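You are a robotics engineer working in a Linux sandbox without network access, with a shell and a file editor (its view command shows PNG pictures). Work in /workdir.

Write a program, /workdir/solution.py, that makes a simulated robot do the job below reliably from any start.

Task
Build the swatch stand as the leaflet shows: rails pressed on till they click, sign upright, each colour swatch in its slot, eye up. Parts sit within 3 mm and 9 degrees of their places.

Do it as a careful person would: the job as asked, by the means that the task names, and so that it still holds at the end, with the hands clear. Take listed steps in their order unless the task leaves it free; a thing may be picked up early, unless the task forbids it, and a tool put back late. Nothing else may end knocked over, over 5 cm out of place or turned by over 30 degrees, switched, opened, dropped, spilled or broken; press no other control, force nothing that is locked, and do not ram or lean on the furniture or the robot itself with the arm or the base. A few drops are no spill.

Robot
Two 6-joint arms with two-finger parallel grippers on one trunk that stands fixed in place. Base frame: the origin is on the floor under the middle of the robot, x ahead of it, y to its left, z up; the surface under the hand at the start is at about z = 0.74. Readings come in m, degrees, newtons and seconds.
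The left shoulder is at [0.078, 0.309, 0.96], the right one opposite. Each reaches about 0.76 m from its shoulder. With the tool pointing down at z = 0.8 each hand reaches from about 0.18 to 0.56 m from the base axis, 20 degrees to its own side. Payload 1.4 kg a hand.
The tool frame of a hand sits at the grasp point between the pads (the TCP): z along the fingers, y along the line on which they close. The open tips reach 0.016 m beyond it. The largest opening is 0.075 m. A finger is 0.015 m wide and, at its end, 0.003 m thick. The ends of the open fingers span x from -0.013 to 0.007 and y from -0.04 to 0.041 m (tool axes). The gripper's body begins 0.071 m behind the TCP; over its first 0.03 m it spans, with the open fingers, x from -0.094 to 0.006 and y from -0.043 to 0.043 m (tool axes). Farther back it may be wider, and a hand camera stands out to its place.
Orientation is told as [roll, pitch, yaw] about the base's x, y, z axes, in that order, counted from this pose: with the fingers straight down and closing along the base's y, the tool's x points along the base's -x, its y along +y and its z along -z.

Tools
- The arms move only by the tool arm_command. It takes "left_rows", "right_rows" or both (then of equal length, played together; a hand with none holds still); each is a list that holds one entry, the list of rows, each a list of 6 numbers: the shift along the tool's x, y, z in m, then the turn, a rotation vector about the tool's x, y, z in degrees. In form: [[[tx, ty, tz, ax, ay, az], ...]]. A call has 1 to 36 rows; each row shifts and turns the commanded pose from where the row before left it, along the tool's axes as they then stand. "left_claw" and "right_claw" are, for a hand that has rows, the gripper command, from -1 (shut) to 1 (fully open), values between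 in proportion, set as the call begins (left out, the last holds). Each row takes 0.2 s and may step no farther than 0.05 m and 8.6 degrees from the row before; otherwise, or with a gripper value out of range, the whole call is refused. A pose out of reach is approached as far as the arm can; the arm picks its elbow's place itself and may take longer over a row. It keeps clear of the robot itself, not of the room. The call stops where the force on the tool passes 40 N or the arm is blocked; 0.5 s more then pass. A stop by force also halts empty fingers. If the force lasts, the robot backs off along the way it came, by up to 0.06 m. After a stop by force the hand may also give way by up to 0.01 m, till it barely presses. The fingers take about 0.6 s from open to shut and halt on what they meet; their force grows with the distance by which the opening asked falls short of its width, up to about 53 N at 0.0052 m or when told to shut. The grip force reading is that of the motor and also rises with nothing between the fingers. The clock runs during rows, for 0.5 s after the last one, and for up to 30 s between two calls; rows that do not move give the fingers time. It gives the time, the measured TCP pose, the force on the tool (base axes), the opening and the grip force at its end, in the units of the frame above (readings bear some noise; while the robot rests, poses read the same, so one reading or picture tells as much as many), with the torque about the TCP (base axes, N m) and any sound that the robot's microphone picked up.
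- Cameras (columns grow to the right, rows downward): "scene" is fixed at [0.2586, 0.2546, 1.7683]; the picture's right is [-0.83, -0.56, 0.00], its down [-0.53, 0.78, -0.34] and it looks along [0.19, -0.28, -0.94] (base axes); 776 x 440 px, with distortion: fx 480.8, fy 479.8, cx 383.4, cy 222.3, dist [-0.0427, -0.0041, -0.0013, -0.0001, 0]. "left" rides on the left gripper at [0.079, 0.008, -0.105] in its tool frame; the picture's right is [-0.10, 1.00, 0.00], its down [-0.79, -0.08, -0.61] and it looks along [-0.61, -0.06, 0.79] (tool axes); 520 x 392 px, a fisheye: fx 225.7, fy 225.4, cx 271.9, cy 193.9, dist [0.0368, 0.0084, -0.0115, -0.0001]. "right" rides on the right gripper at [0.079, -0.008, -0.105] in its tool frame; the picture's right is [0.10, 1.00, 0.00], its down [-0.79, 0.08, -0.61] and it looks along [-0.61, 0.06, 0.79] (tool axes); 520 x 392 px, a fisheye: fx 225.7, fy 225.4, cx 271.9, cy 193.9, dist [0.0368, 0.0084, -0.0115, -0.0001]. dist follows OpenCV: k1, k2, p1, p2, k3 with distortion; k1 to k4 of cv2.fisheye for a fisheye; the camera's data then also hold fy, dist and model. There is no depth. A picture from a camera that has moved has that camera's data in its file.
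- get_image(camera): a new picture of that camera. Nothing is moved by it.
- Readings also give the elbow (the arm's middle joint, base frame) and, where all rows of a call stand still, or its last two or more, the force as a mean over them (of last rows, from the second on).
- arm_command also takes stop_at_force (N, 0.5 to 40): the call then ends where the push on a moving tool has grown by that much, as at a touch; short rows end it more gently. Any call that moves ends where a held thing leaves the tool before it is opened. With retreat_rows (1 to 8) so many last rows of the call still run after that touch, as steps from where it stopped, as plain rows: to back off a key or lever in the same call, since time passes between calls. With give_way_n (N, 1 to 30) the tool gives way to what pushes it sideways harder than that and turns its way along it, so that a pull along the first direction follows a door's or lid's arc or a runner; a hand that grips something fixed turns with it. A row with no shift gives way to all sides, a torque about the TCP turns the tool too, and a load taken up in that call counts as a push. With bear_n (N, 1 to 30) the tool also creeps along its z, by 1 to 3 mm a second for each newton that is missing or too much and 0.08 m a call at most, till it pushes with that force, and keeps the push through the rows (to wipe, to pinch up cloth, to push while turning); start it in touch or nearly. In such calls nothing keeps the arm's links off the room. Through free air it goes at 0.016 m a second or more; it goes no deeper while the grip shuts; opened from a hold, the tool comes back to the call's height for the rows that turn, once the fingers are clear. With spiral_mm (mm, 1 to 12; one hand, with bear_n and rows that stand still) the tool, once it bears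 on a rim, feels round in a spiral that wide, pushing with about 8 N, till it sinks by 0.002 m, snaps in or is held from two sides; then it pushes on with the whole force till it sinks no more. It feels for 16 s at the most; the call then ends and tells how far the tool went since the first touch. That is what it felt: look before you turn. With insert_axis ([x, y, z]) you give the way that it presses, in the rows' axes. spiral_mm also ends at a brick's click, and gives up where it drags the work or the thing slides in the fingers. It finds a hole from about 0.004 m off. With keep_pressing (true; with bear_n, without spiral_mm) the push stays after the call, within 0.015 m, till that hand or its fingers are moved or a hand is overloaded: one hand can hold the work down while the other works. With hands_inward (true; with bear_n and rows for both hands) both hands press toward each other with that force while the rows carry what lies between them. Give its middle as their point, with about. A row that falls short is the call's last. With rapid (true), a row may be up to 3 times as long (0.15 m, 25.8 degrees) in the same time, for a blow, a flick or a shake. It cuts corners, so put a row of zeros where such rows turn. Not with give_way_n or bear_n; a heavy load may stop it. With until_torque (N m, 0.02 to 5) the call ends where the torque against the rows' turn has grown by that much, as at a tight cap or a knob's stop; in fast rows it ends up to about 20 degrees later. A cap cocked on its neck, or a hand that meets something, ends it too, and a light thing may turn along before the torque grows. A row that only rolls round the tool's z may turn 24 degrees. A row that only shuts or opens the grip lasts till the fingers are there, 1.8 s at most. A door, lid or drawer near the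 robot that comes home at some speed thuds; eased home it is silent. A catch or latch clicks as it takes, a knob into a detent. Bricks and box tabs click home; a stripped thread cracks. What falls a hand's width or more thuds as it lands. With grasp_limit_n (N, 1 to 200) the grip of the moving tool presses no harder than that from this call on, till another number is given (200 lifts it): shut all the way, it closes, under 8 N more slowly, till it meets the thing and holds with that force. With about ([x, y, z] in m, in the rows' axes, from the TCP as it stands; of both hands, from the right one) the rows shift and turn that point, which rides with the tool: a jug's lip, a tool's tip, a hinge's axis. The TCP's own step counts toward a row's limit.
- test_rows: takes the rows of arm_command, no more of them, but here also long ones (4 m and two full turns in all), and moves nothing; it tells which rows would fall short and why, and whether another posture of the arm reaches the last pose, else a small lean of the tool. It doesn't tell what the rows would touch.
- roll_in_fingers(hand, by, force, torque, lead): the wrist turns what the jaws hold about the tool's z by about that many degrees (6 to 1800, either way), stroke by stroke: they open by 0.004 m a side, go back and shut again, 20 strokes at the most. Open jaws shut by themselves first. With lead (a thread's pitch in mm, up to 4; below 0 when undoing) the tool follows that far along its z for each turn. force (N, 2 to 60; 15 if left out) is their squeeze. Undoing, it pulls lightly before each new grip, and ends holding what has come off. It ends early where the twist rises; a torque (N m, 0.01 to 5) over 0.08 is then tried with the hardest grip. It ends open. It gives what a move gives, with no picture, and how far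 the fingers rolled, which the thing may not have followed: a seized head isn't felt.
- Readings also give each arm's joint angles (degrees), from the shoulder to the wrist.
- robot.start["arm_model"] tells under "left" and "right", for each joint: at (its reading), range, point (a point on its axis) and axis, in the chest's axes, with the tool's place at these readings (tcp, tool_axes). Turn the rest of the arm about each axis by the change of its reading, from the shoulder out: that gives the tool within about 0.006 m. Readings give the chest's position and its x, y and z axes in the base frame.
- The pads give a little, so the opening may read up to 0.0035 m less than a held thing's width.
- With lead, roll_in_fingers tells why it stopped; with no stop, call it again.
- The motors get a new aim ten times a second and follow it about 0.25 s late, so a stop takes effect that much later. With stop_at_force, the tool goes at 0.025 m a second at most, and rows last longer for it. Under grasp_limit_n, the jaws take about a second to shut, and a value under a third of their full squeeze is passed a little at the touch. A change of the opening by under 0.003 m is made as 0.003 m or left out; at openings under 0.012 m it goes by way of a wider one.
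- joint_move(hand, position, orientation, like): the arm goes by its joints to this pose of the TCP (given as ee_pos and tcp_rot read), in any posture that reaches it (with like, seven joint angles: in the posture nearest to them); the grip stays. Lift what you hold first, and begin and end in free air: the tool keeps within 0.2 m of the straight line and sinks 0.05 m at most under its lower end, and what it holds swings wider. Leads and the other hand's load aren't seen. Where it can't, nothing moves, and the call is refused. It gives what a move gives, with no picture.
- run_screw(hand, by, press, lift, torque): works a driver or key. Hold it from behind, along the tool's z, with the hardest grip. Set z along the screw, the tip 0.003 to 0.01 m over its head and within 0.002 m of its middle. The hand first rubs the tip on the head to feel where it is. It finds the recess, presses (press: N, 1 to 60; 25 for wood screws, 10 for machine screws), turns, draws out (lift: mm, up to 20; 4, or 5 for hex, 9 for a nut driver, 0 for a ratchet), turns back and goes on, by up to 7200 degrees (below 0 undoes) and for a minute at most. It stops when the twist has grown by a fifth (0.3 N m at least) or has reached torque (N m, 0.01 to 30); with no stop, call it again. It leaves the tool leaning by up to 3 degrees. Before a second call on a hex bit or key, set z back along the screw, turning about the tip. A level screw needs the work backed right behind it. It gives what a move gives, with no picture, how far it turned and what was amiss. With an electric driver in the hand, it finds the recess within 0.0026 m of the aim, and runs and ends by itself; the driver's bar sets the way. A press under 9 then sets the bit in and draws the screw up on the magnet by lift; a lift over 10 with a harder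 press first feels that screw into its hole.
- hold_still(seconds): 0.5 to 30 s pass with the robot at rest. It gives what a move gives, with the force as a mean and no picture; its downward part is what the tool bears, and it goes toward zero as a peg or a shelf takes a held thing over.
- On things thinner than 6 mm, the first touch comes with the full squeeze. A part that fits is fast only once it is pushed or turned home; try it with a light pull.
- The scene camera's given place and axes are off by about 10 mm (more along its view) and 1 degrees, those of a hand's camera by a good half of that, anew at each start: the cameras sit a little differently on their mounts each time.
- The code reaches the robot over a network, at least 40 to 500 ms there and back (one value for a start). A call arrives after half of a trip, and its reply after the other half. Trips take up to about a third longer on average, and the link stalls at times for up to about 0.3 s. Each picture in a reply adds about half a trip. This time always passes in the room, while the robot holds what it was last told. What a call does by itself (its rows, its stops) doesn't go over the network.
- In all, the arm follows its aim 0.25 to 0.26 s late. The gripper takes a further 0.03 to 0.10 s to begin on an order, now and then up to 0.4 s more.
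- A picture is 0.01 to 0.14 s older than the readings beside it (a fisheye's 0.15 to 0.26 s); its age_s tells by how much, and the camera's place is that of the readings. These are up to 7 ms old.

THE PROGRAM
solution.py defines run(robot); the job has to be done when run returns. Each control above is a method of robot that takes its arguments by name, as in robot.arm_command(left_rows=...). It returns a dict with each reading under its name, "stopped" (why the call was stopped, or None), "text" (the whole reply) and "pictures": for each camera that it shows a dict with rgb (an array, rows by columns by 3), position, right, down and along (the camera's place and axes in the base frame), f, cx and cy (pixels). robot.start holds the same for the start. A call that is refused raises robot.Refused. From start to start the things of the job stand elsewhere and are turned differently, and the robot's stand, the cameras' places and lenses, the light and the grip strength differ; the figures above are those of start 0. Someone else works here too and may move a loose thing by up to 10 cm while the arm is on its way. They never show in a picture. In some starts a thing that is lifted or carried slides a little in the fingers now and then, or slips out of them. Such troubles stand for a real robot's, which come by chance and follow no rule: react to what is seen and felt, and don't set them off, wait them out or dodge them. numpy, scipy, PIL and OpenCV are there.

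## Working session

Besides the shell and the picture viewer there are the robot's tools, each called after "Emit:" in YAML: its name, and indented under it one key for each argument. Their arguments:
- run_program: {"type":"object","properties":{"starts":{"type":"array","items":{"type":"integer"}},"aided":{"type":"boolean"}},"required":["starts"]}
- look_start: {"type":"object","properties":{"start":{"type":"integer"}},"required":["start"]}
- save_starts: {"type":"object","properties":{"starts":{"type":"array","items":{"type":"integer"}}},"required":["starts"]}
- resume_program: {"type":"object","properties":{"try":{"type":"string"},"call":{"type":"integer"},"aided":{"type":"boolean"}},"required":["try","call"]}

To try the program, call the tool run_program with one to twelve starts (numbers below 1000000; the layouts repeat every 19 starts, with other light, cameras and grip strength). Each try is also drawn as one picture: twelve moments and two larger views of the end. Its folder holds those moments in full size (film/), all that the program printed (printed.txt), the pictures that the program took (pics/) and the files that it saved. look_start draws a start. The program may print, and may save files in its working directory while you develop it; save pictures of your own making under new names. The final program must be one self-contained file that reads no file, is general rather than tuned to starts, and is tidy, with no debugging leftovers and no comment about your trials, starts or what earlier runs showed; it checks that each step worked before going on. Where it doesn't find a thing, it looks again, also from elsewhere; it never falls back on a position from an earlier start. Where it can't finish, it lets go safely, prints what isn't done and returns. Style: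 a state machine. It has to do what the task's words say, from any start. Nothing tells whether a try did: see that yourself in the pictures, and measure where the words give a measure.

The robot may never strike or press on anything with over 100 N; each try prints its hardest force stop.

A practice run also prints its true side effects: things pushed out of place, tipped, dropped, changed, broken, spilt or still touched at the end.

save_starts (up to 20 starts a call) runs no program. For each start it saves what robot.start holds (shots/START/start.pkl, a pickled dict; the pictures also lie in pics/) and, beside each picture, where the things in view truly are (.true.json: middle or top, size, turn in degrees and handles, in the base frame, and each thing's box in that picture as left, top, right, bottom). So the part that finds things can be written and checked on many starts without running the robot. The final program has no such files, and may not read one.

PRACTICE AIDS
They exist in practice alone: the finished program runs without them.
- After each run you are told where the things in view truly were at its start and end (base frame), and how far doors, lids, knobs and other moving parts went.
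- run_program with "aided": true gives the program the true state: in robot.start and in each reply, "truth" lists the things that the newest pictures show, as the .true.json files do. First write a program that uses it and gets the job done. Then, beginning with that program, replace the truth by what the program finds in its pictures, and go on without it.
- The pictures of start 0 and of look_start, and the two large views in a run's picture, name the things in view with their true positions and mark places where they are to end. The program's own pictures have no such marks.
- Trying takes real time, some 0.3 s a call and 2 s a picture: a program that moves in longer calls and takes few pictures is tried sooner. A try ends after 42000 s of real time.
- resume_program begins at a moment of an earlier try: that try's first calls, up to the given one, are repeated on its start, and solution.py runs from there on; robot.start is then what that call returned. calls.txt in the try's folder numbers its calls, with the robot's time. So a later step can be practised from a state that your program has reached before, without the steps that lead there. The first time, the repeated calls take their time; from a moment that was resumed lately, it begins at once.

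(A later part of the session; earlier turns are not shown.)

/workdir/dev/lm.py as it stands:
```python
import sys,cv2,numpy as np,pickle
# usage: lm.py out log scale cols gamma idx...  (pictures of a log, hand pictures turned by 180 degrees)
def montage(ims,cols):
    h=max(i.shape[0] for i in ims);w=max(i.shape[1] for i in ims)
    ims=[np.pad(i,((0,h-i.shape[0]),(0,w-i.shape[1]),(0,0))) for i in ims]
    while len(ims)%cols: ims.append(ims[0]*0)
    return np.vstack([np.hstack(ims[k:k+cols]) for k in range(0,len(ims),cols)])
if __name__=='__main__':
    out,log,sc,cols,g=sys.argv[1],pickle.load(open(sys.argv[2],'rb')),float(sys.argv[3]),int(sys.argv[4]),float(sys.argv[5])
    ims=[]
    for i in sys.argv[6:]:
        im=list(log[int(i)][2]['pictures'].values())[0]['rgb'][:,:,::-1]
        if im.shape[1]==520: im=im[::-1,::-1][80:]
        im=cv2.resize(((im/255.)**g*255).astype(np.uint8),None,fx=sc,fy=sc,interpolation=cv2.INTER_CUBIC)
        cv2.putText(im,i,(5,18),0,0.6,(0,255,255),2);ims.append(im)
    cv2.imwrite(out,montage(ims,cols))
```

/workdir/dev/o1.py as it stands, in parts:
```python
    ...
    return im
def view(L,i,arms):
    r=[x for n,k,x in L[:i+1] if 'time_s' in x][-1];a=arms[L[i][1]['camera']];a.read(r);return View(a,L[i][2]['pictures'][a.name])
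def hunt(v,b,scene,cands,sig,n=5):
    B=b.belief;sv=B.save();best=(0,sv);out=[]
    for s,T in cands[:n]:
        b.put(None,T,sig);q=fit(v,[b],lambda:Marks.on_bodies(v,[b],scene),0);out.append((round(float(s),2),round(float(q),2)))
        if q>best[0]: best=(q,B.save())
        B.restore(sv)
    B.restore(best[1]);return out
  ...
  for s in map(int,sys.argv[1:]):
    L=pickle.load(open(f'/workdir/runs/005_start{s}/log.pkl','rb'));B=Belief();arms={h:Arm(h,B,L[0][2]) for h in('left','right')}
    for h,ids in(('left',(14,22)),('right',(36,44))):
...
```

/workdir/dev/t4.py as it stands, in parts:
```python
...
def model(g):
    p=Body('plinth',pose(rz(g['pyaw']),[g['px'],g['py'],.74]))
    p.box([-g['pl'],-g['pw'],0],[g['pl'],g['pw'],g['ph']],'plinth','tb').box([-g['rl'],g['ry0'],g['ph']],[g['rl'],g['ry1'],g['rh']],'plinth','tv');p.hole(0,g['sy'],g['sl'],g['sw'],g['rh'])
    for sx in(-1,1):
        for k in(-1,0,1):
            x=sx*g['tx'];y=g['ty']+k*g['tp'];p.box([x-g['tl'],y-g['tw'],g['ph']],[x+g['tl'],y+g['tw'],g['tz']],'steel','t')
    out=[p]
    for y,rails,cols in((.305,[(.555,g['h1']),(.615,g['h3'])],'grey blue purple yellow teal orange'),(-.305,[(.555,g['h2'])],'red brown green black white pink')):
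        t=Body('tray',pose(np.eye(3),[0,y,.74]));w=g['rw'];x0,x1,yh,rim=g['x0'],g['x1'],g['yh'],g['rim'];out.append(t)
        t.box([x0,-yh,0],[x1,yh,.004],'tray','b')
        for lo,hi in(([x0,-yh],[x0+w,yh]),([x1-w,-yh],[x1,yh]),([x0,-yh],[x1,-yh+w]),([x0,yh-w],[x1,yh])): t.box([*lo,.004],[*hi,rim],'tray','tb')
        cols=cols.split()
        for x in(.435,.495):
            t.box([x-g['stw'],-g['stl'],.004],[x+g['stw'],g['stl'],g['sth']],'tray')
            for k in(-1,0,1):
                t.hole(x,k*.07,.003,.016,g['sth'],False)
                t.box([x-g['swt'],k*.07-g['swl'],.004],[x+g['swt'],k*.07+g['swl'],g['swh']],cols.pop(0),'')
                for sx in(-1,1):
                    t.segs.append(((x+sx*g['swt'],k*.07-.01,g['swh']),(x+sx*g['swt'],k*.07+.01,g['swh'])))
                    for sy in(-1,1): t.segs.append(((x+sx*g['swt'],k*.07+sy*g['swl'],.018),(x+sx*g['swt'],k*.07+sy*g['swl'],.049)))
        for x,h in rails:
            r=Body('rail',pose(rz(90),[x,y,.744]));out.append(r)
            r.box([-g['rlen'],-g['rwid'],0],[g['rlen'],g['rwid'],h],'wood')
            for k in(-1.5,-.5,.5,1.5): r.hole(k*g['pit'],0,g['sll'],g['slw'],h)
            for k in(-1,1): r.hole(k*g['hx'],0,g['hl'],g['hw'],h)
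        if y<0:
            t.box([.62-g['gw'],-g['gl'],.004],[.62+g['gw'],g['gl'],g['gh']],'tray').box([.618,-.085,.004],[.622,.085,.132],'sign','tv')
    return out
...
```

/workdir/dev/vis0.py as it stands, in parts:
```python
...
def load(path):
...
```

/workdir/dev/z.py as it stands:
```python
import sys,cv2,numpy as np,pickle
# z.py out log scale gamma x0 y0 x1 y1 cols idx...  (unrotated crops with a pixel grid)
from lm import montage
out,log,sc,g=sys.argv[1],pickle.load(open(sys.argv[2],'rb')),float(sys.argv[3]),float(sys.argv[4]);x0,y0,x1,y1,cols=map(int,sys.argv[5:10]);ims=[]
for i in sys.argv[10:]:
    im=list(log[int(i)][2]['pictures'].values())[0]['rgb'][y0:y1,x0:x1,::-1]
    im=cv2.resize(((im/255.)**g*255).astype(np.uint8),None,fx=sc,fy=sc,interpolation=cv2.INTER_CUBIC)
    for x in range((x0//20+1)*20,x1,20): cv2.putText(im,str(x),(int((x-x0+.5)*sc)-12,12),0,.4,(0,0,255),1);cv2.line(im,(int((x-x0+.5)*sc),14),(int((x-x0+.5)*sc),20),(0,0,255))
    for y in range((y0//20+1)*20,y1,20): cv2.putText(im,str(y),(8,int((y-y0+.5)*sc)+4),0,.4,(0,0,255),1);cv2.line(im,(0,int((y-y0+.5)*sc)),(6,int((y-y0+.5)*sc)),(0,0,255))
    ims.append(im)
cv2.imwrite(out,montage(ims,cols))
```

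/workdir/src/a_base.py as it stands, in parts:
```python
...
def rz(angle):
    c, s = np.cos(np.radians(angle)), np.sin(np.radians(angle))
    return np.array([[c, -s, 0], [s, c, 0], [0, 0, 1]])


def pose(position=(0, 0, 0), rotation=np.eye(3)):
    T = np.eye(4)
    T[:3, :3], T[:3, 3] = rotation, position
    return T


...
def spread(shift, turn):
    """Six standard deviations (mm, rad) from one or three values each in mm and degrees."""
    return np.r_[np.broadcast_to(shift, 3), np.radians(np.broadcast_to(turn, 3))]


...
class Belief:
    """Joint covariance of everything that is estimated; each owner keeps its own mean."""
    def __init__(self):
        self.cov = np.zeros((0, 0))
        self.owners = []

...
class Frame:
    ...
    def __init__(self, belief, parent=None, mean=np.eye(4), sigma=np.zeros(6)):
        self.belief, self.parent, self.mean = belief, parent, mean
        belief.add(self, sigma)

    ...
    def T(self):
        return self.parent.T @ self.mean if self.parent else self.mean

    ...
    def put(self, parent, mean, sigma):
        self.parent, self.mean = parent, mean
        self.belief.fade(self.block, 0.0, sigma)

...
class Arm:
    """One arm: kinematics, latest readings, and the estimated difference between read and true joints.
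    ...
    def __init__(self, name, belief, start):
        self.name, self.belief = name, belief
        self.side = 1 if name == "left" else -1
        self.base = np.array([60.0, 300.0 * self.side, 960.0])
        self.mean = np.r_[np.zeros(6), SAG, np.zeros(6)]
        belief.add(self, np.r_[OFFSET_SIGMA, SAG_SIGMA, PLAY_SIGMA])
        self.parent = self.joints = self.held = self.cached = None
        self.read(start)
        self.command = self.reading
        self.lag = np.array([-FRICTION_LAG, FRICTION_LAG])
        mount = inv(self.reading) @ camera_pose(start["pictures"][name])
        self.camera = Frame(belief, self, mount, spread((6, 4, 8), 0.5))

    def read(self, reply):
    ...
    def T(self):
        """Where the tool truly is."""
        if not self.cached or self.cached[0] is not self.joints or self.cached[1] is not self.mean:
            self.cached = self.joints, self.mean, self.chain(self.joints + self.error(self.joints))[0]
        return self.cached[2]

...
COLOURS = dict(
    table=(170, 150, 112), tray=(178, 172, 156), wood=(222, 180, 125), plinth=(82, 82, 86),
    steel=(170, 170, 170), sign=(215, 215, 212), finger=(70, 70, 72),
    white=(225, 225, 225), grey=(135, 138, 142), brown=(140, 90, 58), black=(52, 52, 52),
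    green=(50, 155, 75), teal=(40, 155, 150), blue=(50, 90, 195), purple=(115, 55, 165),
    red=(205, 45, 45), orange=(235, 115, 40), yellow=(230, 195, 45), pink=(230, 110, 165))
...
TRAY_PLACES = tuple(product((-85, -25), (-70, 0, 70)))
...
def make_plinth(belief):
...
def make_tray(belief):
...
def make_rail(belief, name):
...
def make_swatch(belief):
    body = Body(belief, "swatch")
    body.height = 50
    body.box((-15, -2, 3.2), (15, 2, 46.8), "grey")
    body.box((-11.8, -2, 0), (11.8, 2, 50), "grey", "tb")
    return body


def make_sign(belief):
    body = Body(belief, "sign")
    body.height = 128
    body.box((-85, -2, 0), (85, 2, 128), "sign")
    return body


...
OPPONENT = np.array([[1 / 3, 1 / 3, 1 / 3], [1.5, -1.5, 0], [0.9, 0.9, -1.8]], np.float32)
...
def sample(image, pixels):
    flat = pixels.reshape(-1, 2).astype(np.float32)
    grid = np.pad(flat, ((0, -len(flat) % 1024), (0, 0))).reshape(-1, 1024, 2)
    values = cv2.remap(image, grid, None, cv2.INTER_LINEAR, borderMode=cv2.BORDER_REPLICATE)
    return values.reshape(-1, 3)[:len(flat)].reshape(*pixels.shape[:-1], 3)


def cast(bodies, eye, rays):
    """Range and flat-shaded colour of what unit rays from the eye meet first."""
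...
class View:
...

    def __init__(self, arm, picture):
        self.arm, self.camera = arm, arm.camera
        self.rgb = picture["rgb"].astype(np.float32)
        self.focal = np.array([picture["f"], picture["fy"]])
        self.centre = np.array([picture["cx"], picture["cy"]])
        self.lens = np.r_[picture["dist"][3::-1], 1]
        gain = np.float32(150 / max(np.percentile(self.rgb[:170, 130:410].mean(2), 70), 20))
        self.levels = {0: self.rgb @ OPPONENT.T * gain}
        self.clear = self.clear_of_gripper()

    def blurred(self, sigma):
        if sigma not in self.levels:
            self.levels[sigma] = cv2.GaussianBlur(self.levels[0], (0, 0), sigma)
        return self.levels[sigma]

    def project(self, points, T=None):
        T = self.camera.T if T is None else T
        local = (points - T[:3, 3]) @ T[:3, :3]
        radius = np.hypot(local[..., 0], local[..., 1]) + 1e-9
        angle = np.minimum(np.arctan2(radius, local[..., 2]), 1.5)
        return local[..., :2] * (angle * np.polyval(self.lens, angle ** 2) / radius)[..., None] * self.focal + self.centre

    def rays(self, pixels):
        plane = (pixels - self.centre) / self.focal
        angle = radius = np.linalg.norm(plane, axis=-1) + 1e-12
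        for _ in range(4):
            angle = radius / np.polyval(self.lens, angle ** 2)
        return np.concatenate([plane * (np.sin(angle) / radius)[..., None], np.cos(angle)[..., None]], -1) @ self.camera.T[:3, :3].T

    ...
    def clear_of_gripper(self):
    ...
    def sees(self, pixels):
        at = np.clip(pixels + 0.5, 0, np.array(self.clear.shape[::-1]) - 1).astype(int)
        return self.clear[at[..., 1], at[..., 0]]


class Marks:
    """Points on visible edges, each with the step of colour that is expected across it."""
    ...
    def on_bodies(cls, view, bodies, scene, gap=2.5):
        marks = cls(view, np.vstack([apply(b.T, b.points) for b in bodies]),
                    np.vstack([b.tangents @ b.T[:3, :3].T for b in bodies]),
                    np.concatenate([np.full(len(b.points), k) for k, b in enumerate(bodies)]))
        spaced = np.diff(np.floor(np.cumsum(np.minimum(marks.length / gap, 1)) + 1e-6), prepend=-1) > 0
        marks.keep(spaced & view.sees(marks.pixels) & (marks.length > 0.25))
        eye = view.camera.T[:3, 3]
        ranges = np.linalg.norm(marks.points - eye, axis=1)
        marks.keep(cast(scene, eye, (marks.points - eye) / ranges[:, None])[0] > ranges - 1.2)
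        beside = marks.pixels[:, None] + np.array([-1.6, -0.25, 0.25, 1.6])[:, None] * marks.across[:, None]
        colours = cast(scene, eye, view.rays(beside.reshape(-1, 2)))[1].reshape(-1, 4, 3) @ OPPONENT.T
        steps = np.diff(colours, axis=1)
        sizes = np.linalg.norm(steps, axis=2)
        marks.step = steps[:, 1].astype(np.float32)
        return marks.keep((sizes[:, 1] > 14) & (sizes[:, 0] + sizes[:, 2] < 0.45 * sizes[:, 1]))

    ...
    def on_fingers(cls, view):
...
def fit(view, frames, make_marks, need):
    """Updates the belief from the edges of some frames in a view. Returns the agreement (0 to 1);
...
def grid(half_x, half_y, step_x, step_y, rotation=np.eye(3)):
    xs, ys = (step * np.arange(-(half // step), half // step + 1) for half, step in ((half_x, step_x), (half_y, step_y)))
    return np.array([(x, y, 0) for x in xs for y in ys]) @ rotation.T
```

View /workdir/v/a.png

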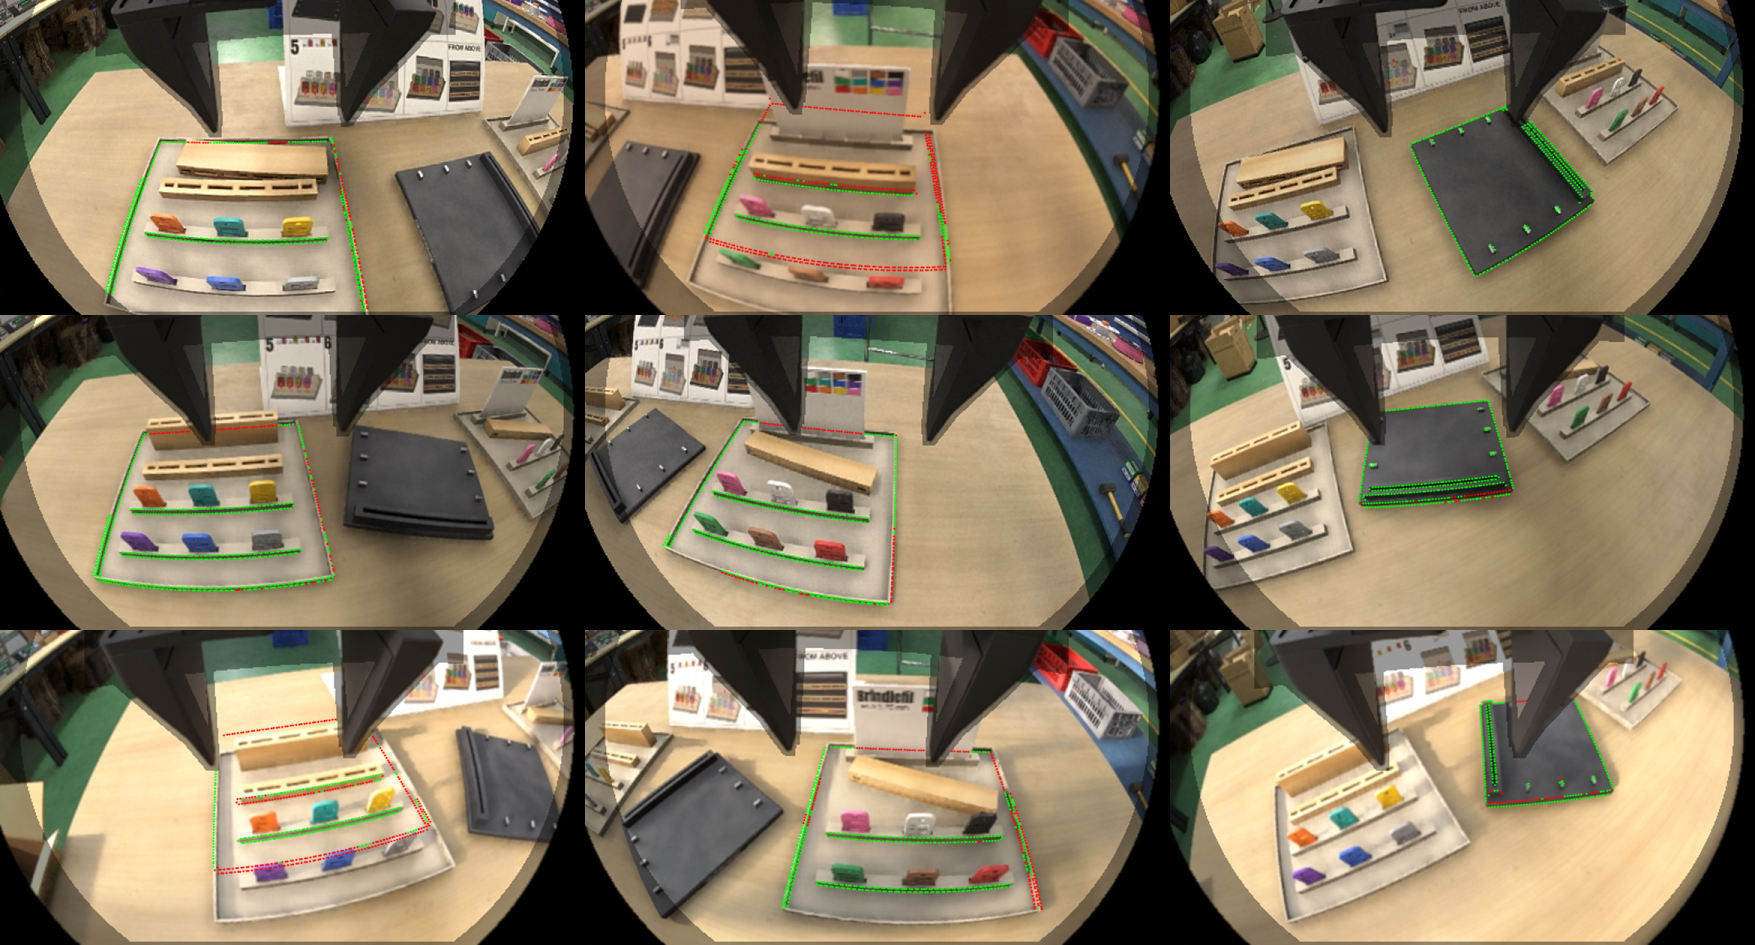

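```bash
cd /workdir/dev; export OMP_NUM_THREADS=1 OPENBLAS_NUM_THREADS=1; python3 - <<'E'
s=open('o1.py').read();open('o1.py','w').write(s[:s.index('def hunt(')])
E
python3 o2.py 6 8 1 3 4 8 12 17
```

```text
1 left tray 1.35 [0.5] [526.75 330.55 740.01] -4.4 0.68
    0.57 low 0 [34.71 -0.12] 0 255    0.45 high 1 [ 54.71 -16.33] -5 168    0.41 low 1 [22.75  1.3 ] -2 178    0.41 high -1 [102.89 -20.18] -5 244    0.37 middle 0 [24.8  -3.08] 0 275    0.34 high 0 [14.66  6.02] 1 291  2.4
1 right tray 1.21 [0.44] [ 514.91 -197.43  739.98] 4.4 0.65
    0.79 middle 0 [34.85 -0.48] 0 273    0.61 low 0 [44.68 -2.92] 0 258    0.59 high 0 [24.39  2.09] 0 293    0.4 middle 1 [21.67 -2.04] -1 188    0.34 middle -1 [53.63 -2.42] -1 266    0.31 high 1 [29.8 -2.1] 0 192  2.2
3 left tray 1.29 [0.5] [520.35 335.84 740.01] -1.6 0.74
    0.65 low 0 [-6.67 20.43] 0 160    0.62 high 0 [95.1  -0.96] 0 249    0.55 middle 0 [-13.44  11.76] 0 240    0.36 middle 1 [84.42 -1.14] 0 170    0.36 high 1 [84.18 -1.56] 0 170    0.31 low -1 [ 1.11 10.59] 0 160  2.4
3 right tray 1.22 [0.44] [ 522.27 -238.51  739.97] 4.1 0.71
    0.81 middle 0 [34.86 -0.52] 0 262    0.59 low 0 [44.67 -3.6 ] 0 247    0.59 high 0 [24.31  2.27] 0 279    0.48 middle 1 [21.52 -2.62] 0 181    0.38 middle -1 [53.38 -2.86] 0 255    0.31 low 1 [27.   -2.78] 2 173  2.4
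4 left tray 1.32 [0.5] [581.32 413.85 740.  ] 3.6 0.66
    0.71 low 0 [34.76 -0.48] 0 225    0.69 high 0 [94.89 -0.42] 0 183    0.48 middle 0 [20.96  1.1 ] 0 244    0.36 low -1 [40.5  -0.07] 0 229    0.34 low 1 [24.04 -0.1 ] 0 159    0.31 high 1 [84.44 -0.51] 0 132  2.0
4 right tray 1.26 [0.44] [ 600.23 -225.14  739.97] -9.3 0.67
    0.78 middle 1 [29.48 -6.49] -14 159    0.58 high 1 [29.25 -6.45] -13 160    0.57 middle -1 [ 60.44 -13.98] -14 221    0.54 low 1 [29.35 -6.5 ] -13 148    0.43 high -1 [ 76.14 -17.59] -13 222    0.39 low -1 [ 44.89 -10.32] -13 209  2.1
8 left tray 1.24 [0.5] [568.52 354.19 739.98] 1.0 0.63
    0.73 high 0 [95.32 -0.34] 0 198    0.7 low 0 [34.83 -0.18] 0 249    0.49 middle 0 [22.43 -8.19] 0 267    0.36 low 1 [24.45  0.4 ] 0 174    0.35 high 1 [85.11 -0.38] 0 144    0.32 low -1 [40.65 -0.05] 0 248  2.2
8 right tray 1.3 [0.48] [ 561.68 -202.99  740.01] 6.5 0.68
    0.61 middle 1 [-8.34 10.2 ] -2 178    0.44 middle -1 [23.59  8.97] -2 256    0.38 low 1 [7.98 9.38] -2 173    0.32 high 1 [-8.45 10.17] -2 184    0.29 high 0 [-6.71 11.92] -2 230    0.25 middle 0 [ 5.06 10.27] -2 269  2.2
12 left tray 1.18 [0.47] [578.   256.23 740.03] 0.2 0.63
    0.45 low 1 [83.32  2.13] -1 92    0.41 middle 1 [83.13  2.12] -1 124    0.33 high 1 [82.96  4.77] -1 129    0.32 low 0 [94.05  2.85] -1 136    0.3 low -1 [99.    1.81] -1 144    0.3 middle -1 [115.63   4.22] -1 179  1.8
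12 right tray 1.12 [0.43] [ 566.47 -347.43  739.99] 1.6 0.63
    0.57 middle 1 [27.38 -4.55] -17 177    0.41 middle -1 [ 57.9 -14.1] -17 249    0.36 high 1 [27.38 -4.64] -17 173    0.33 middle 0 [39.12 -4.41] -17 257    0.31 low 1 [27.47 -4.59] -17 172    0.26 high -1 [ 73.25 -18.91] -17 248  2.1
17 left tray 1.26 [0.49] [526.77 321.35 739.98] 1.6 0.59
    0.77 high 0 [95.25 -0.31] 0 223    0.77 low 0 [34.84 -0.3 ] 0 258    0.54 middle 0 [25.21  5.59] 0 277    0.49 high 1 [84.52 -0.17] 0 157    0.42 low 1 [24.37 -0.27] 0 180    0.36 low -1 [40.86 -0.55] 0 259  2.2
17 right tray 1.26 [0.47] [ 521.16 -291.5   740.  ] 3.2 0.65
    0.67 middle 1 [-12.16   3.09] 2 194    0.67 middle -1 [19.82  4.33] 2 197    0.45 high 1 [-28.12   2.44] 2 160    0.35 high -1 [35.74  4.91] 2 202    0.33 low -1 [3.79 3.63] 2 188    0.33 low 1 [3.73 3.69] 2 198  2.2
```

```bash
cd /workdir/dev; export OMP_NUM_THREADS=1 OPENBLAS_NUM_THREADS=1; python3 z.py ../v/a.png ../runs/005_start12/log.pkl 4 1 140 30 470 200 1 8; python3 - <<'E'
import pickle,numpy as np,cv2
from lm import montage
ims=[]
for s in range(19):
    S=pickle.load(open(f'../shots/{s}/start.pkl','rb'))
    for h in('left','right'):
        im=S['pictures'][h]['rgb'];ims.append(cv2.resize(im[:200,60:460,::-1][::-1,::-1],None,fx=.55,fy=.55,interpolation=cv2.INTER_AREA))
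        print(s,h[0],np.percentile(im[:170,130:410].reshape(-1,3),70,axis=0).astype(int),end='; ')
cv2.imwrite('../v/b.png',montage(ims,6))
E
```

```text
0 l [174 161 128]; 0 r [178 163 128]; 1 l [199 172 134]; 1 r [212 170 123]; 2 l [173 146 113]; 2 r [177 164 133]; 3 l [192 154 112]; 3 r [170 159 131]; 4 l [192 168 132]; 4 r [192 170 136]; 5 l [162 169 144]; 5 r [197 170 134]; 6 l [191 174 138]; 6 r [192 169 129]; 7 l [237 206 155]; 7 r [206 189 147]; 8 l [168 158 128]; 8 r [159 132 101]; 9 l [188 170 135]; 9 r [164 155 130]; 10 l [187 163 128]; 10 r [166 145 115]; 11 l [182 160 126]; 11 r [180 161 128]; 12 l [254 222 168]; 12 r [192 165 126]; 13 l [182 165 129]; 13 r [195 168 123]; 14 l [179 153 114]; 14 r [164 143 112]; 15 l [209 181 142]; 15 r [181 163 130]; 16 l [188 149 107]; 16 r [192 162 121]; 17 l [153 131  99]; 17 r [176 157 120]; 18 l [191 171 138]; 18 r [194 176 142]; 
```

View /workdir/v/a.png

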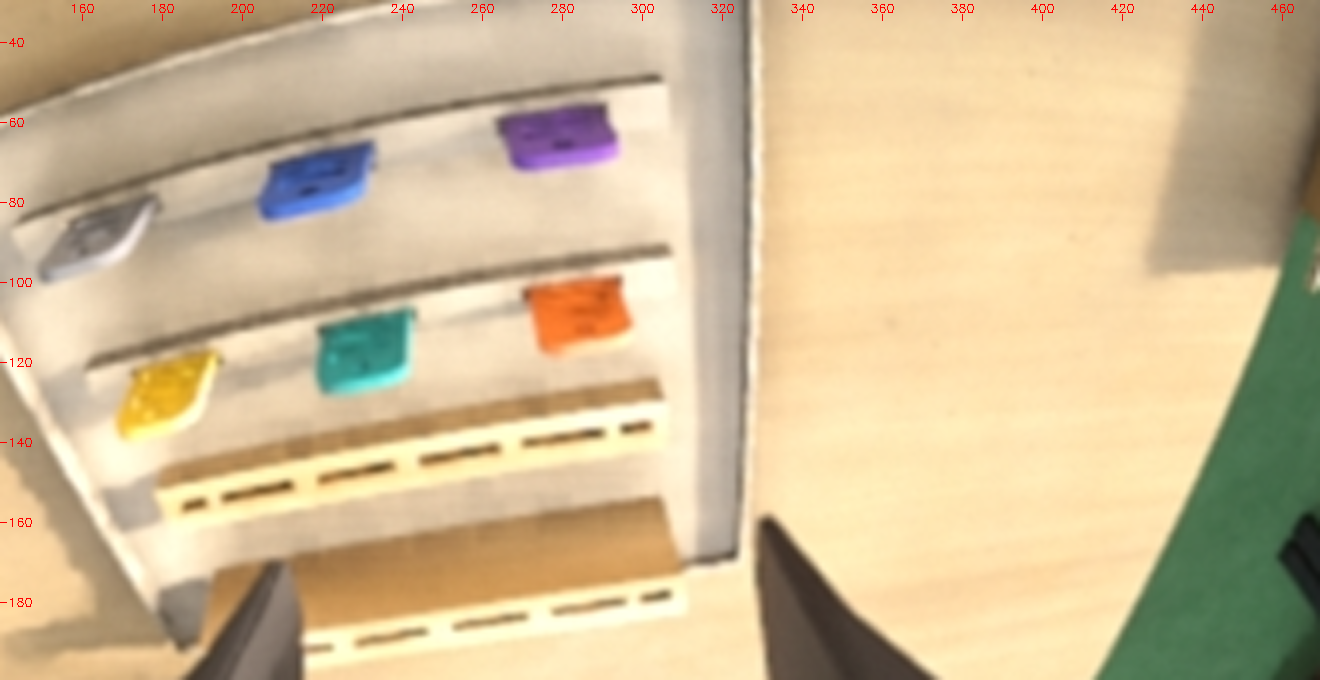

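View /workdir/v/b.png

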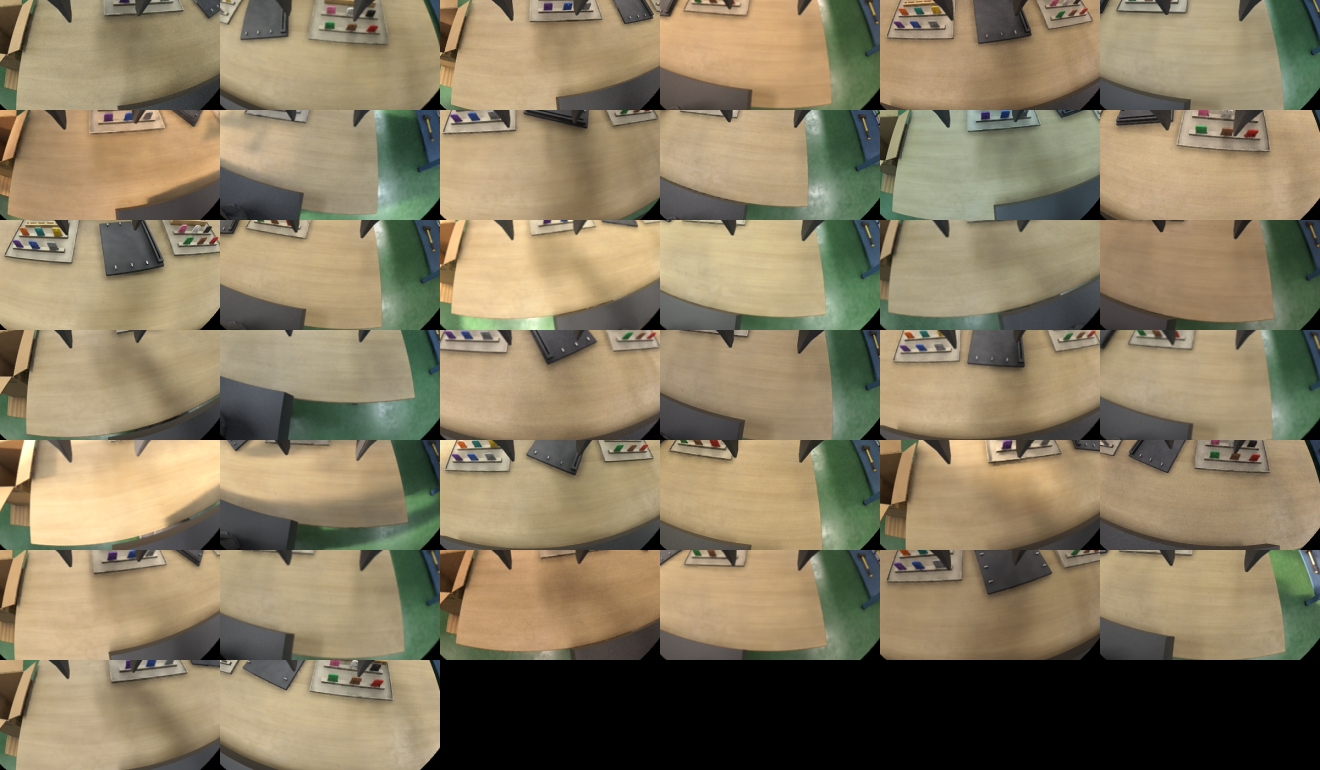

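```bash
cd /workdir/src; python3 - <<'E'
s=open('a_base.py').read()
s=s.replace('''    def __init__(self, arm, picture):
        self.arm, self.camera = arm, arm.camera
''','''    def __init__(self, arm, picture, scene):
        self.arm, self.camera = arm, arm.camera
''').replace('''        gain = np.float32(150 / max(np.percentile(self.rgb[:170, 130:410].mean(2), 70), 20))
        self.levels = {0: self.rgb @ OPPONENT.T * gain}
        self.clear = self.clear_of_gripper()
''','''        self.clear = self.clear_of_gripper()
        self.gain = self.balance(scene)
        self.levels = {0: self.rgb * self.gain @ OPPONENT.T}

    def balance(self, scene):
        """The gain for each colour channel that makes the picture as bright as the models."""
        pixels = np.mgrid[80:450:10, 20:230:10].reshape(2, -1).T
        reach, expected = cast(scene, self.camera.T[:3, 3], self.rays(pixels))
        actual = sample(self.rgb, pixels) + 1
        ratio = (expected / actual)[self.sees(pixels) & (reach < 450) & (expected.min(1) > 90) & (actual.min(1) > 60)]
        if len(ratio) < 30:
            return self.arm.gain
        self.arm.gain = np.median(ratio, 0).astype(np.float32)
        return self.arm.gain
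''').replace('''        colours = cast(scene, eye, view.rays(beside.reshape(-1, 2)))[1].reshape(-1, 4, 3) @ OPPONENT.T
        steps = np.diff(colours, axis=1)
''','''        colours = cast(scene, eye, view.rays(beside.reshape(-1, 2)))[1].reshape(-1, 4, 3)
        steps = np.diff(np.minimum(colours, 255 * view.gain) @ OPPONENT.T, axis=1)
''').replace('''        self.command = self.reading
''','''        self.command, self.gain = self.reading, np.ones(3, np.float32)
''')
open('a_base.py','w').write(s)
E
cd ../dev; sed -i 's/def view(L,i,arms):/def view(L,i,arms,scene=()):/; s/\[a.name\])$/[a.name],scene)/' o1.py
cat > o3.py <<'E'
from o1 import *
import a_base,collections
acc=collections.defaultdict(list)
CS={'left':'grey blue purple yellow teal orange'.split(),'right':'red brown green black white pink'.split()}
for s in(1,3,4,8,17):
    L=pickle.load(open(f'/workdir/runs/005_start{s}/log.pkl','rb'));B=Belief();arms={h:Arm(h,B,L[0][2]) for h in('left','right')}
    for h,ids in(('left',(14,22)),('right',(36,44))):
        for i in ids: v=view(L,i,arms);q=fit(v,[v.arm],lambda:Marks.on_fingers(v),.3)
    scene=[]
    for h,i in(('left',6),('right',28)):
        v=view(L,i,arms);tr=make_tray(B);scene.append(tr)
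        hunt(v,tr,[tr],[pose((545,305*v.arm.side,740),rz(a)) for a in range(-12,13,3)],grid(90,150,5,5),spread((5,5,.3),(.1,.1,2)),.5,bonus=swatch_contrast)
        for c,(x,y) in zip(CS[h],TRAY_PLACES):
            b=make_swatch(B);b.colour[:]=COLOURS[c];b.put(tr,pose((x,y,4),rz(-90)),np.zeros(6));scene.append(b)
        for n,x in(((('low',35),('high',95)) if s in(4,8,17) else ()) if h=='left' else (('middle',35),) if s in(1,3) else ()):
            b=make_rail(B,n);b.put(tr,pose((x,0,4),rz(-90)),np.zeros(6));scene.append(b)
        if h=='right': b=make_sign(B);b.put(tr,pose((100,0,4),rz(-90)),np.zeros(6));scene.append(b)
    v=view(L,10,arms);p=make_plinth(B);scene.append(p)
    hunt(v,p,scene,[pose((500,0,740),rz(a)) for a in range(0,360,6)],grid(160,160,8,8),spread((5,5,.3),(.1,.1,3)),.5,blur=3)
    ims=[]
    for i in(6,8,10,28,30,32):
        v=view(L,i,arms,scene);use=[b for b in scene if b.name!='swatch'];q=fit(v,use,lambda:Marks.on_bodies(v,use,scene),.3);print(s,i,round(q,2),v.gain,end='; ')
        px=np.mgrid[0:520,0:260].reshape(2,-1).T;r,c=cast(scene,v.camera.T[:3,3],v.rays(px));a=v.rgb[px[:,1],px[:,0]]*v.gain
        im=c.reshape(520,260,3).transpose(1,0,2).astype(np.float32);flat=((cv2.dilate(im,np.ones((2,2)))-cv2.erode(im,np.ones((2,2)))).max(2)<1).T.ravel()&v.sees(px)&(r<420)
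        ims+=[np.clip(v.rgb[:260]*v.gain,0,255).astype(np.uint8)[::-1,::-1,::-1],im.astype(np.uint8)[::-1,::-1,::-1]]
        for n,col in COLOURS.items():
            for k,f in(('top',1),('side',.66),('hole',.35)):
                m=flat&(np.abs(c-np.array(col)*f).max(1)<.7)
                if m.sum()>8: acc[n,k].append(np.median(a[m],0))
    print()
for k,x in sorted(acc.items()): print(k,np.median(x,0).round(),np.std(x,0).round(),len(x))
cv2.imwrite('../v/a.png',montage(ims[2:6]+ims[8:10],2))
E
export OMP_NUM_THREADS=1 OPENBLAS_NUM_THREADS=1; python3 o3.py
```

```text
1 6 0.66 [0.91 0.95 0.98]; 1 8 0.65 [0.89 0.93 0.98]; 1 10 0.68 [1.04 1.07 1.08]; 1 28 0.56 [0.83 0.93 1.01]; 1 30 0.59 [0.93 1.04 1.14]; 1 32 0.23 [0.92 1.04 1.12]; 
3 6 0.64 [0.85 0.95 1.03]; 3 8 0.58 [0.9  1.01 1.11]; 3 10 0.64 [0.81 0.91 0.97]; 3 28 0.81 [0.99 0.98 0.91]; 3 30 0.71 [1.04 1.02 0.96]; 3 32 0.8 [0.93 0.94 0.9 ]; 
4 6 0.64 [1.01 1.03 1.03]; 4 8 0.68 [1.08 1.1  1.13]; 4 10 0.65 [1.03 1.04 1.02]; 4 28 0.54 [0.91 0.93 0.9 ]; 4 30 0.66 [0.92 0.95 0.93]; 4 32 0.46 [0.95 0.98 0.95]; 
8 6 0.66 [1.15 1.09 1.03]; 8 8 0.7 [1.28 1.23 1.19]; 8 10 0.71 [1.13 1.07 1.02]; 8 28 0.42 [1.07 1.15 1.18]; 8 30 0.43 [1.12 1.22 1.29]; 8 32 0.39 [1.02 1.12 1.15]; 
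17 6 0.76 [1.18 1.25 1.28]; 17 8 0.75 [1.14 1.2  1.24]; 17 10 0.74 [1.21 1.27 1.29]; 17 28 0.78 [1.06 1.08 1.09]; 17 30 0.78 [1.13 1.17 1.22]; 17 32 0.8 [1.11 1.14 1.2 ]; 
('black', 'side') [37. 34. 28.] [17. 17. 15.] 15
('black', 'top') [95. 91. 79.] [23. 20. 15.] 15
('blue', 'side') [ 56.  70. 112.] [16. 14. 16.] 15
('blue', 'top') [107. 136. 207.] [11. 10. 16.] 15
('brown', 'side') [96. 71. 51.] [17. 18. 18.] 15
('brown', 'top') [169. 134. 108.] [18. 17. 16.] 15
('green', 'side') [54. 95. 58.] [31. 20. 22.] 16
('green', 'top') [102. 162. 113.] [17. 27. 21.] 15
('grey', 'side') [95. 95. 89.] [15. 15. 15.] 15
('grey', 'top') [178. 180. 175.] [16. 16. 17.] 15
('orange', 'side') [150.  74.  33.] [9. 6. 6.] 14
('orange', 'top') [230. 169. 112.] [20. 11. 14.] 12
('pink', 'side') [135.  70.  86.] [17.  9. 12.] 15
('pink', 'top') [226. 162. 178.] [39. 30. 33.] 15
('plinth', 'hole') [23. 22. 22.] [39. 35. 26.] 19
('plinth', 'side') [50. 47. 42.] [38. 34. 26.] 26
('plinth', 'top') [80. 81. 81.] [13. 14. 14.] 26
('purple', 'side') [ 84.  58. 103.] [12. 12. 13.] 12
('purple', 'top') [152. 118. 193.] [ 9.  9. 12.] 11
('red', 'side') [119.  50.  40.] [16. 20. 17.] 15
('red', 'top') [195.  90.  84.] [19. 19. 16.] 15
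('sign', 'side') [148. 141. 127.] [13. 16. 15.] 15
('sign', 'top') [218. 211. 198.] [45. 43. 40.] 10
('steel', 'side') [55. 56. 54.] [28. 28. 28.] 22
('steel', 'top') [147. 148. 151.] [40. 41. 42.] 17
('table', 'top') [174. 155. 120.] [10.  9.  8.] 30
('teal', 'side') [42. 93. 88.] [7. 9. 8.] 15
('teal', 'top') [111. 182. 173.] [14. 14. 17.] 13
('tray', 'side') [92. 83. 66.] [15. 14. 12.] 30
('tray', 'top') [168. 160. 139.] [15. 14. 14.] 30
('white', 'side') [143. 138. 130.] [17. 17. 17.] 15
('white', 'top') [235. 232. 218.] [40. 40. 41.] 15
('wood', 'hole') [123.  93.  56.] [15. 14. 12.] 13
('wood', 'side') [114.  90.  58.] [11.  6.  5.] 13
('wood', 'top') [219. 189. 140.] [32. 29. 26.] 13
('yellow', 'side') [142. 111.  27.] [13. 11.  5.] 15
('yellow', 'top') [236. 215. 122.] [19. 16. 15.] 15
```

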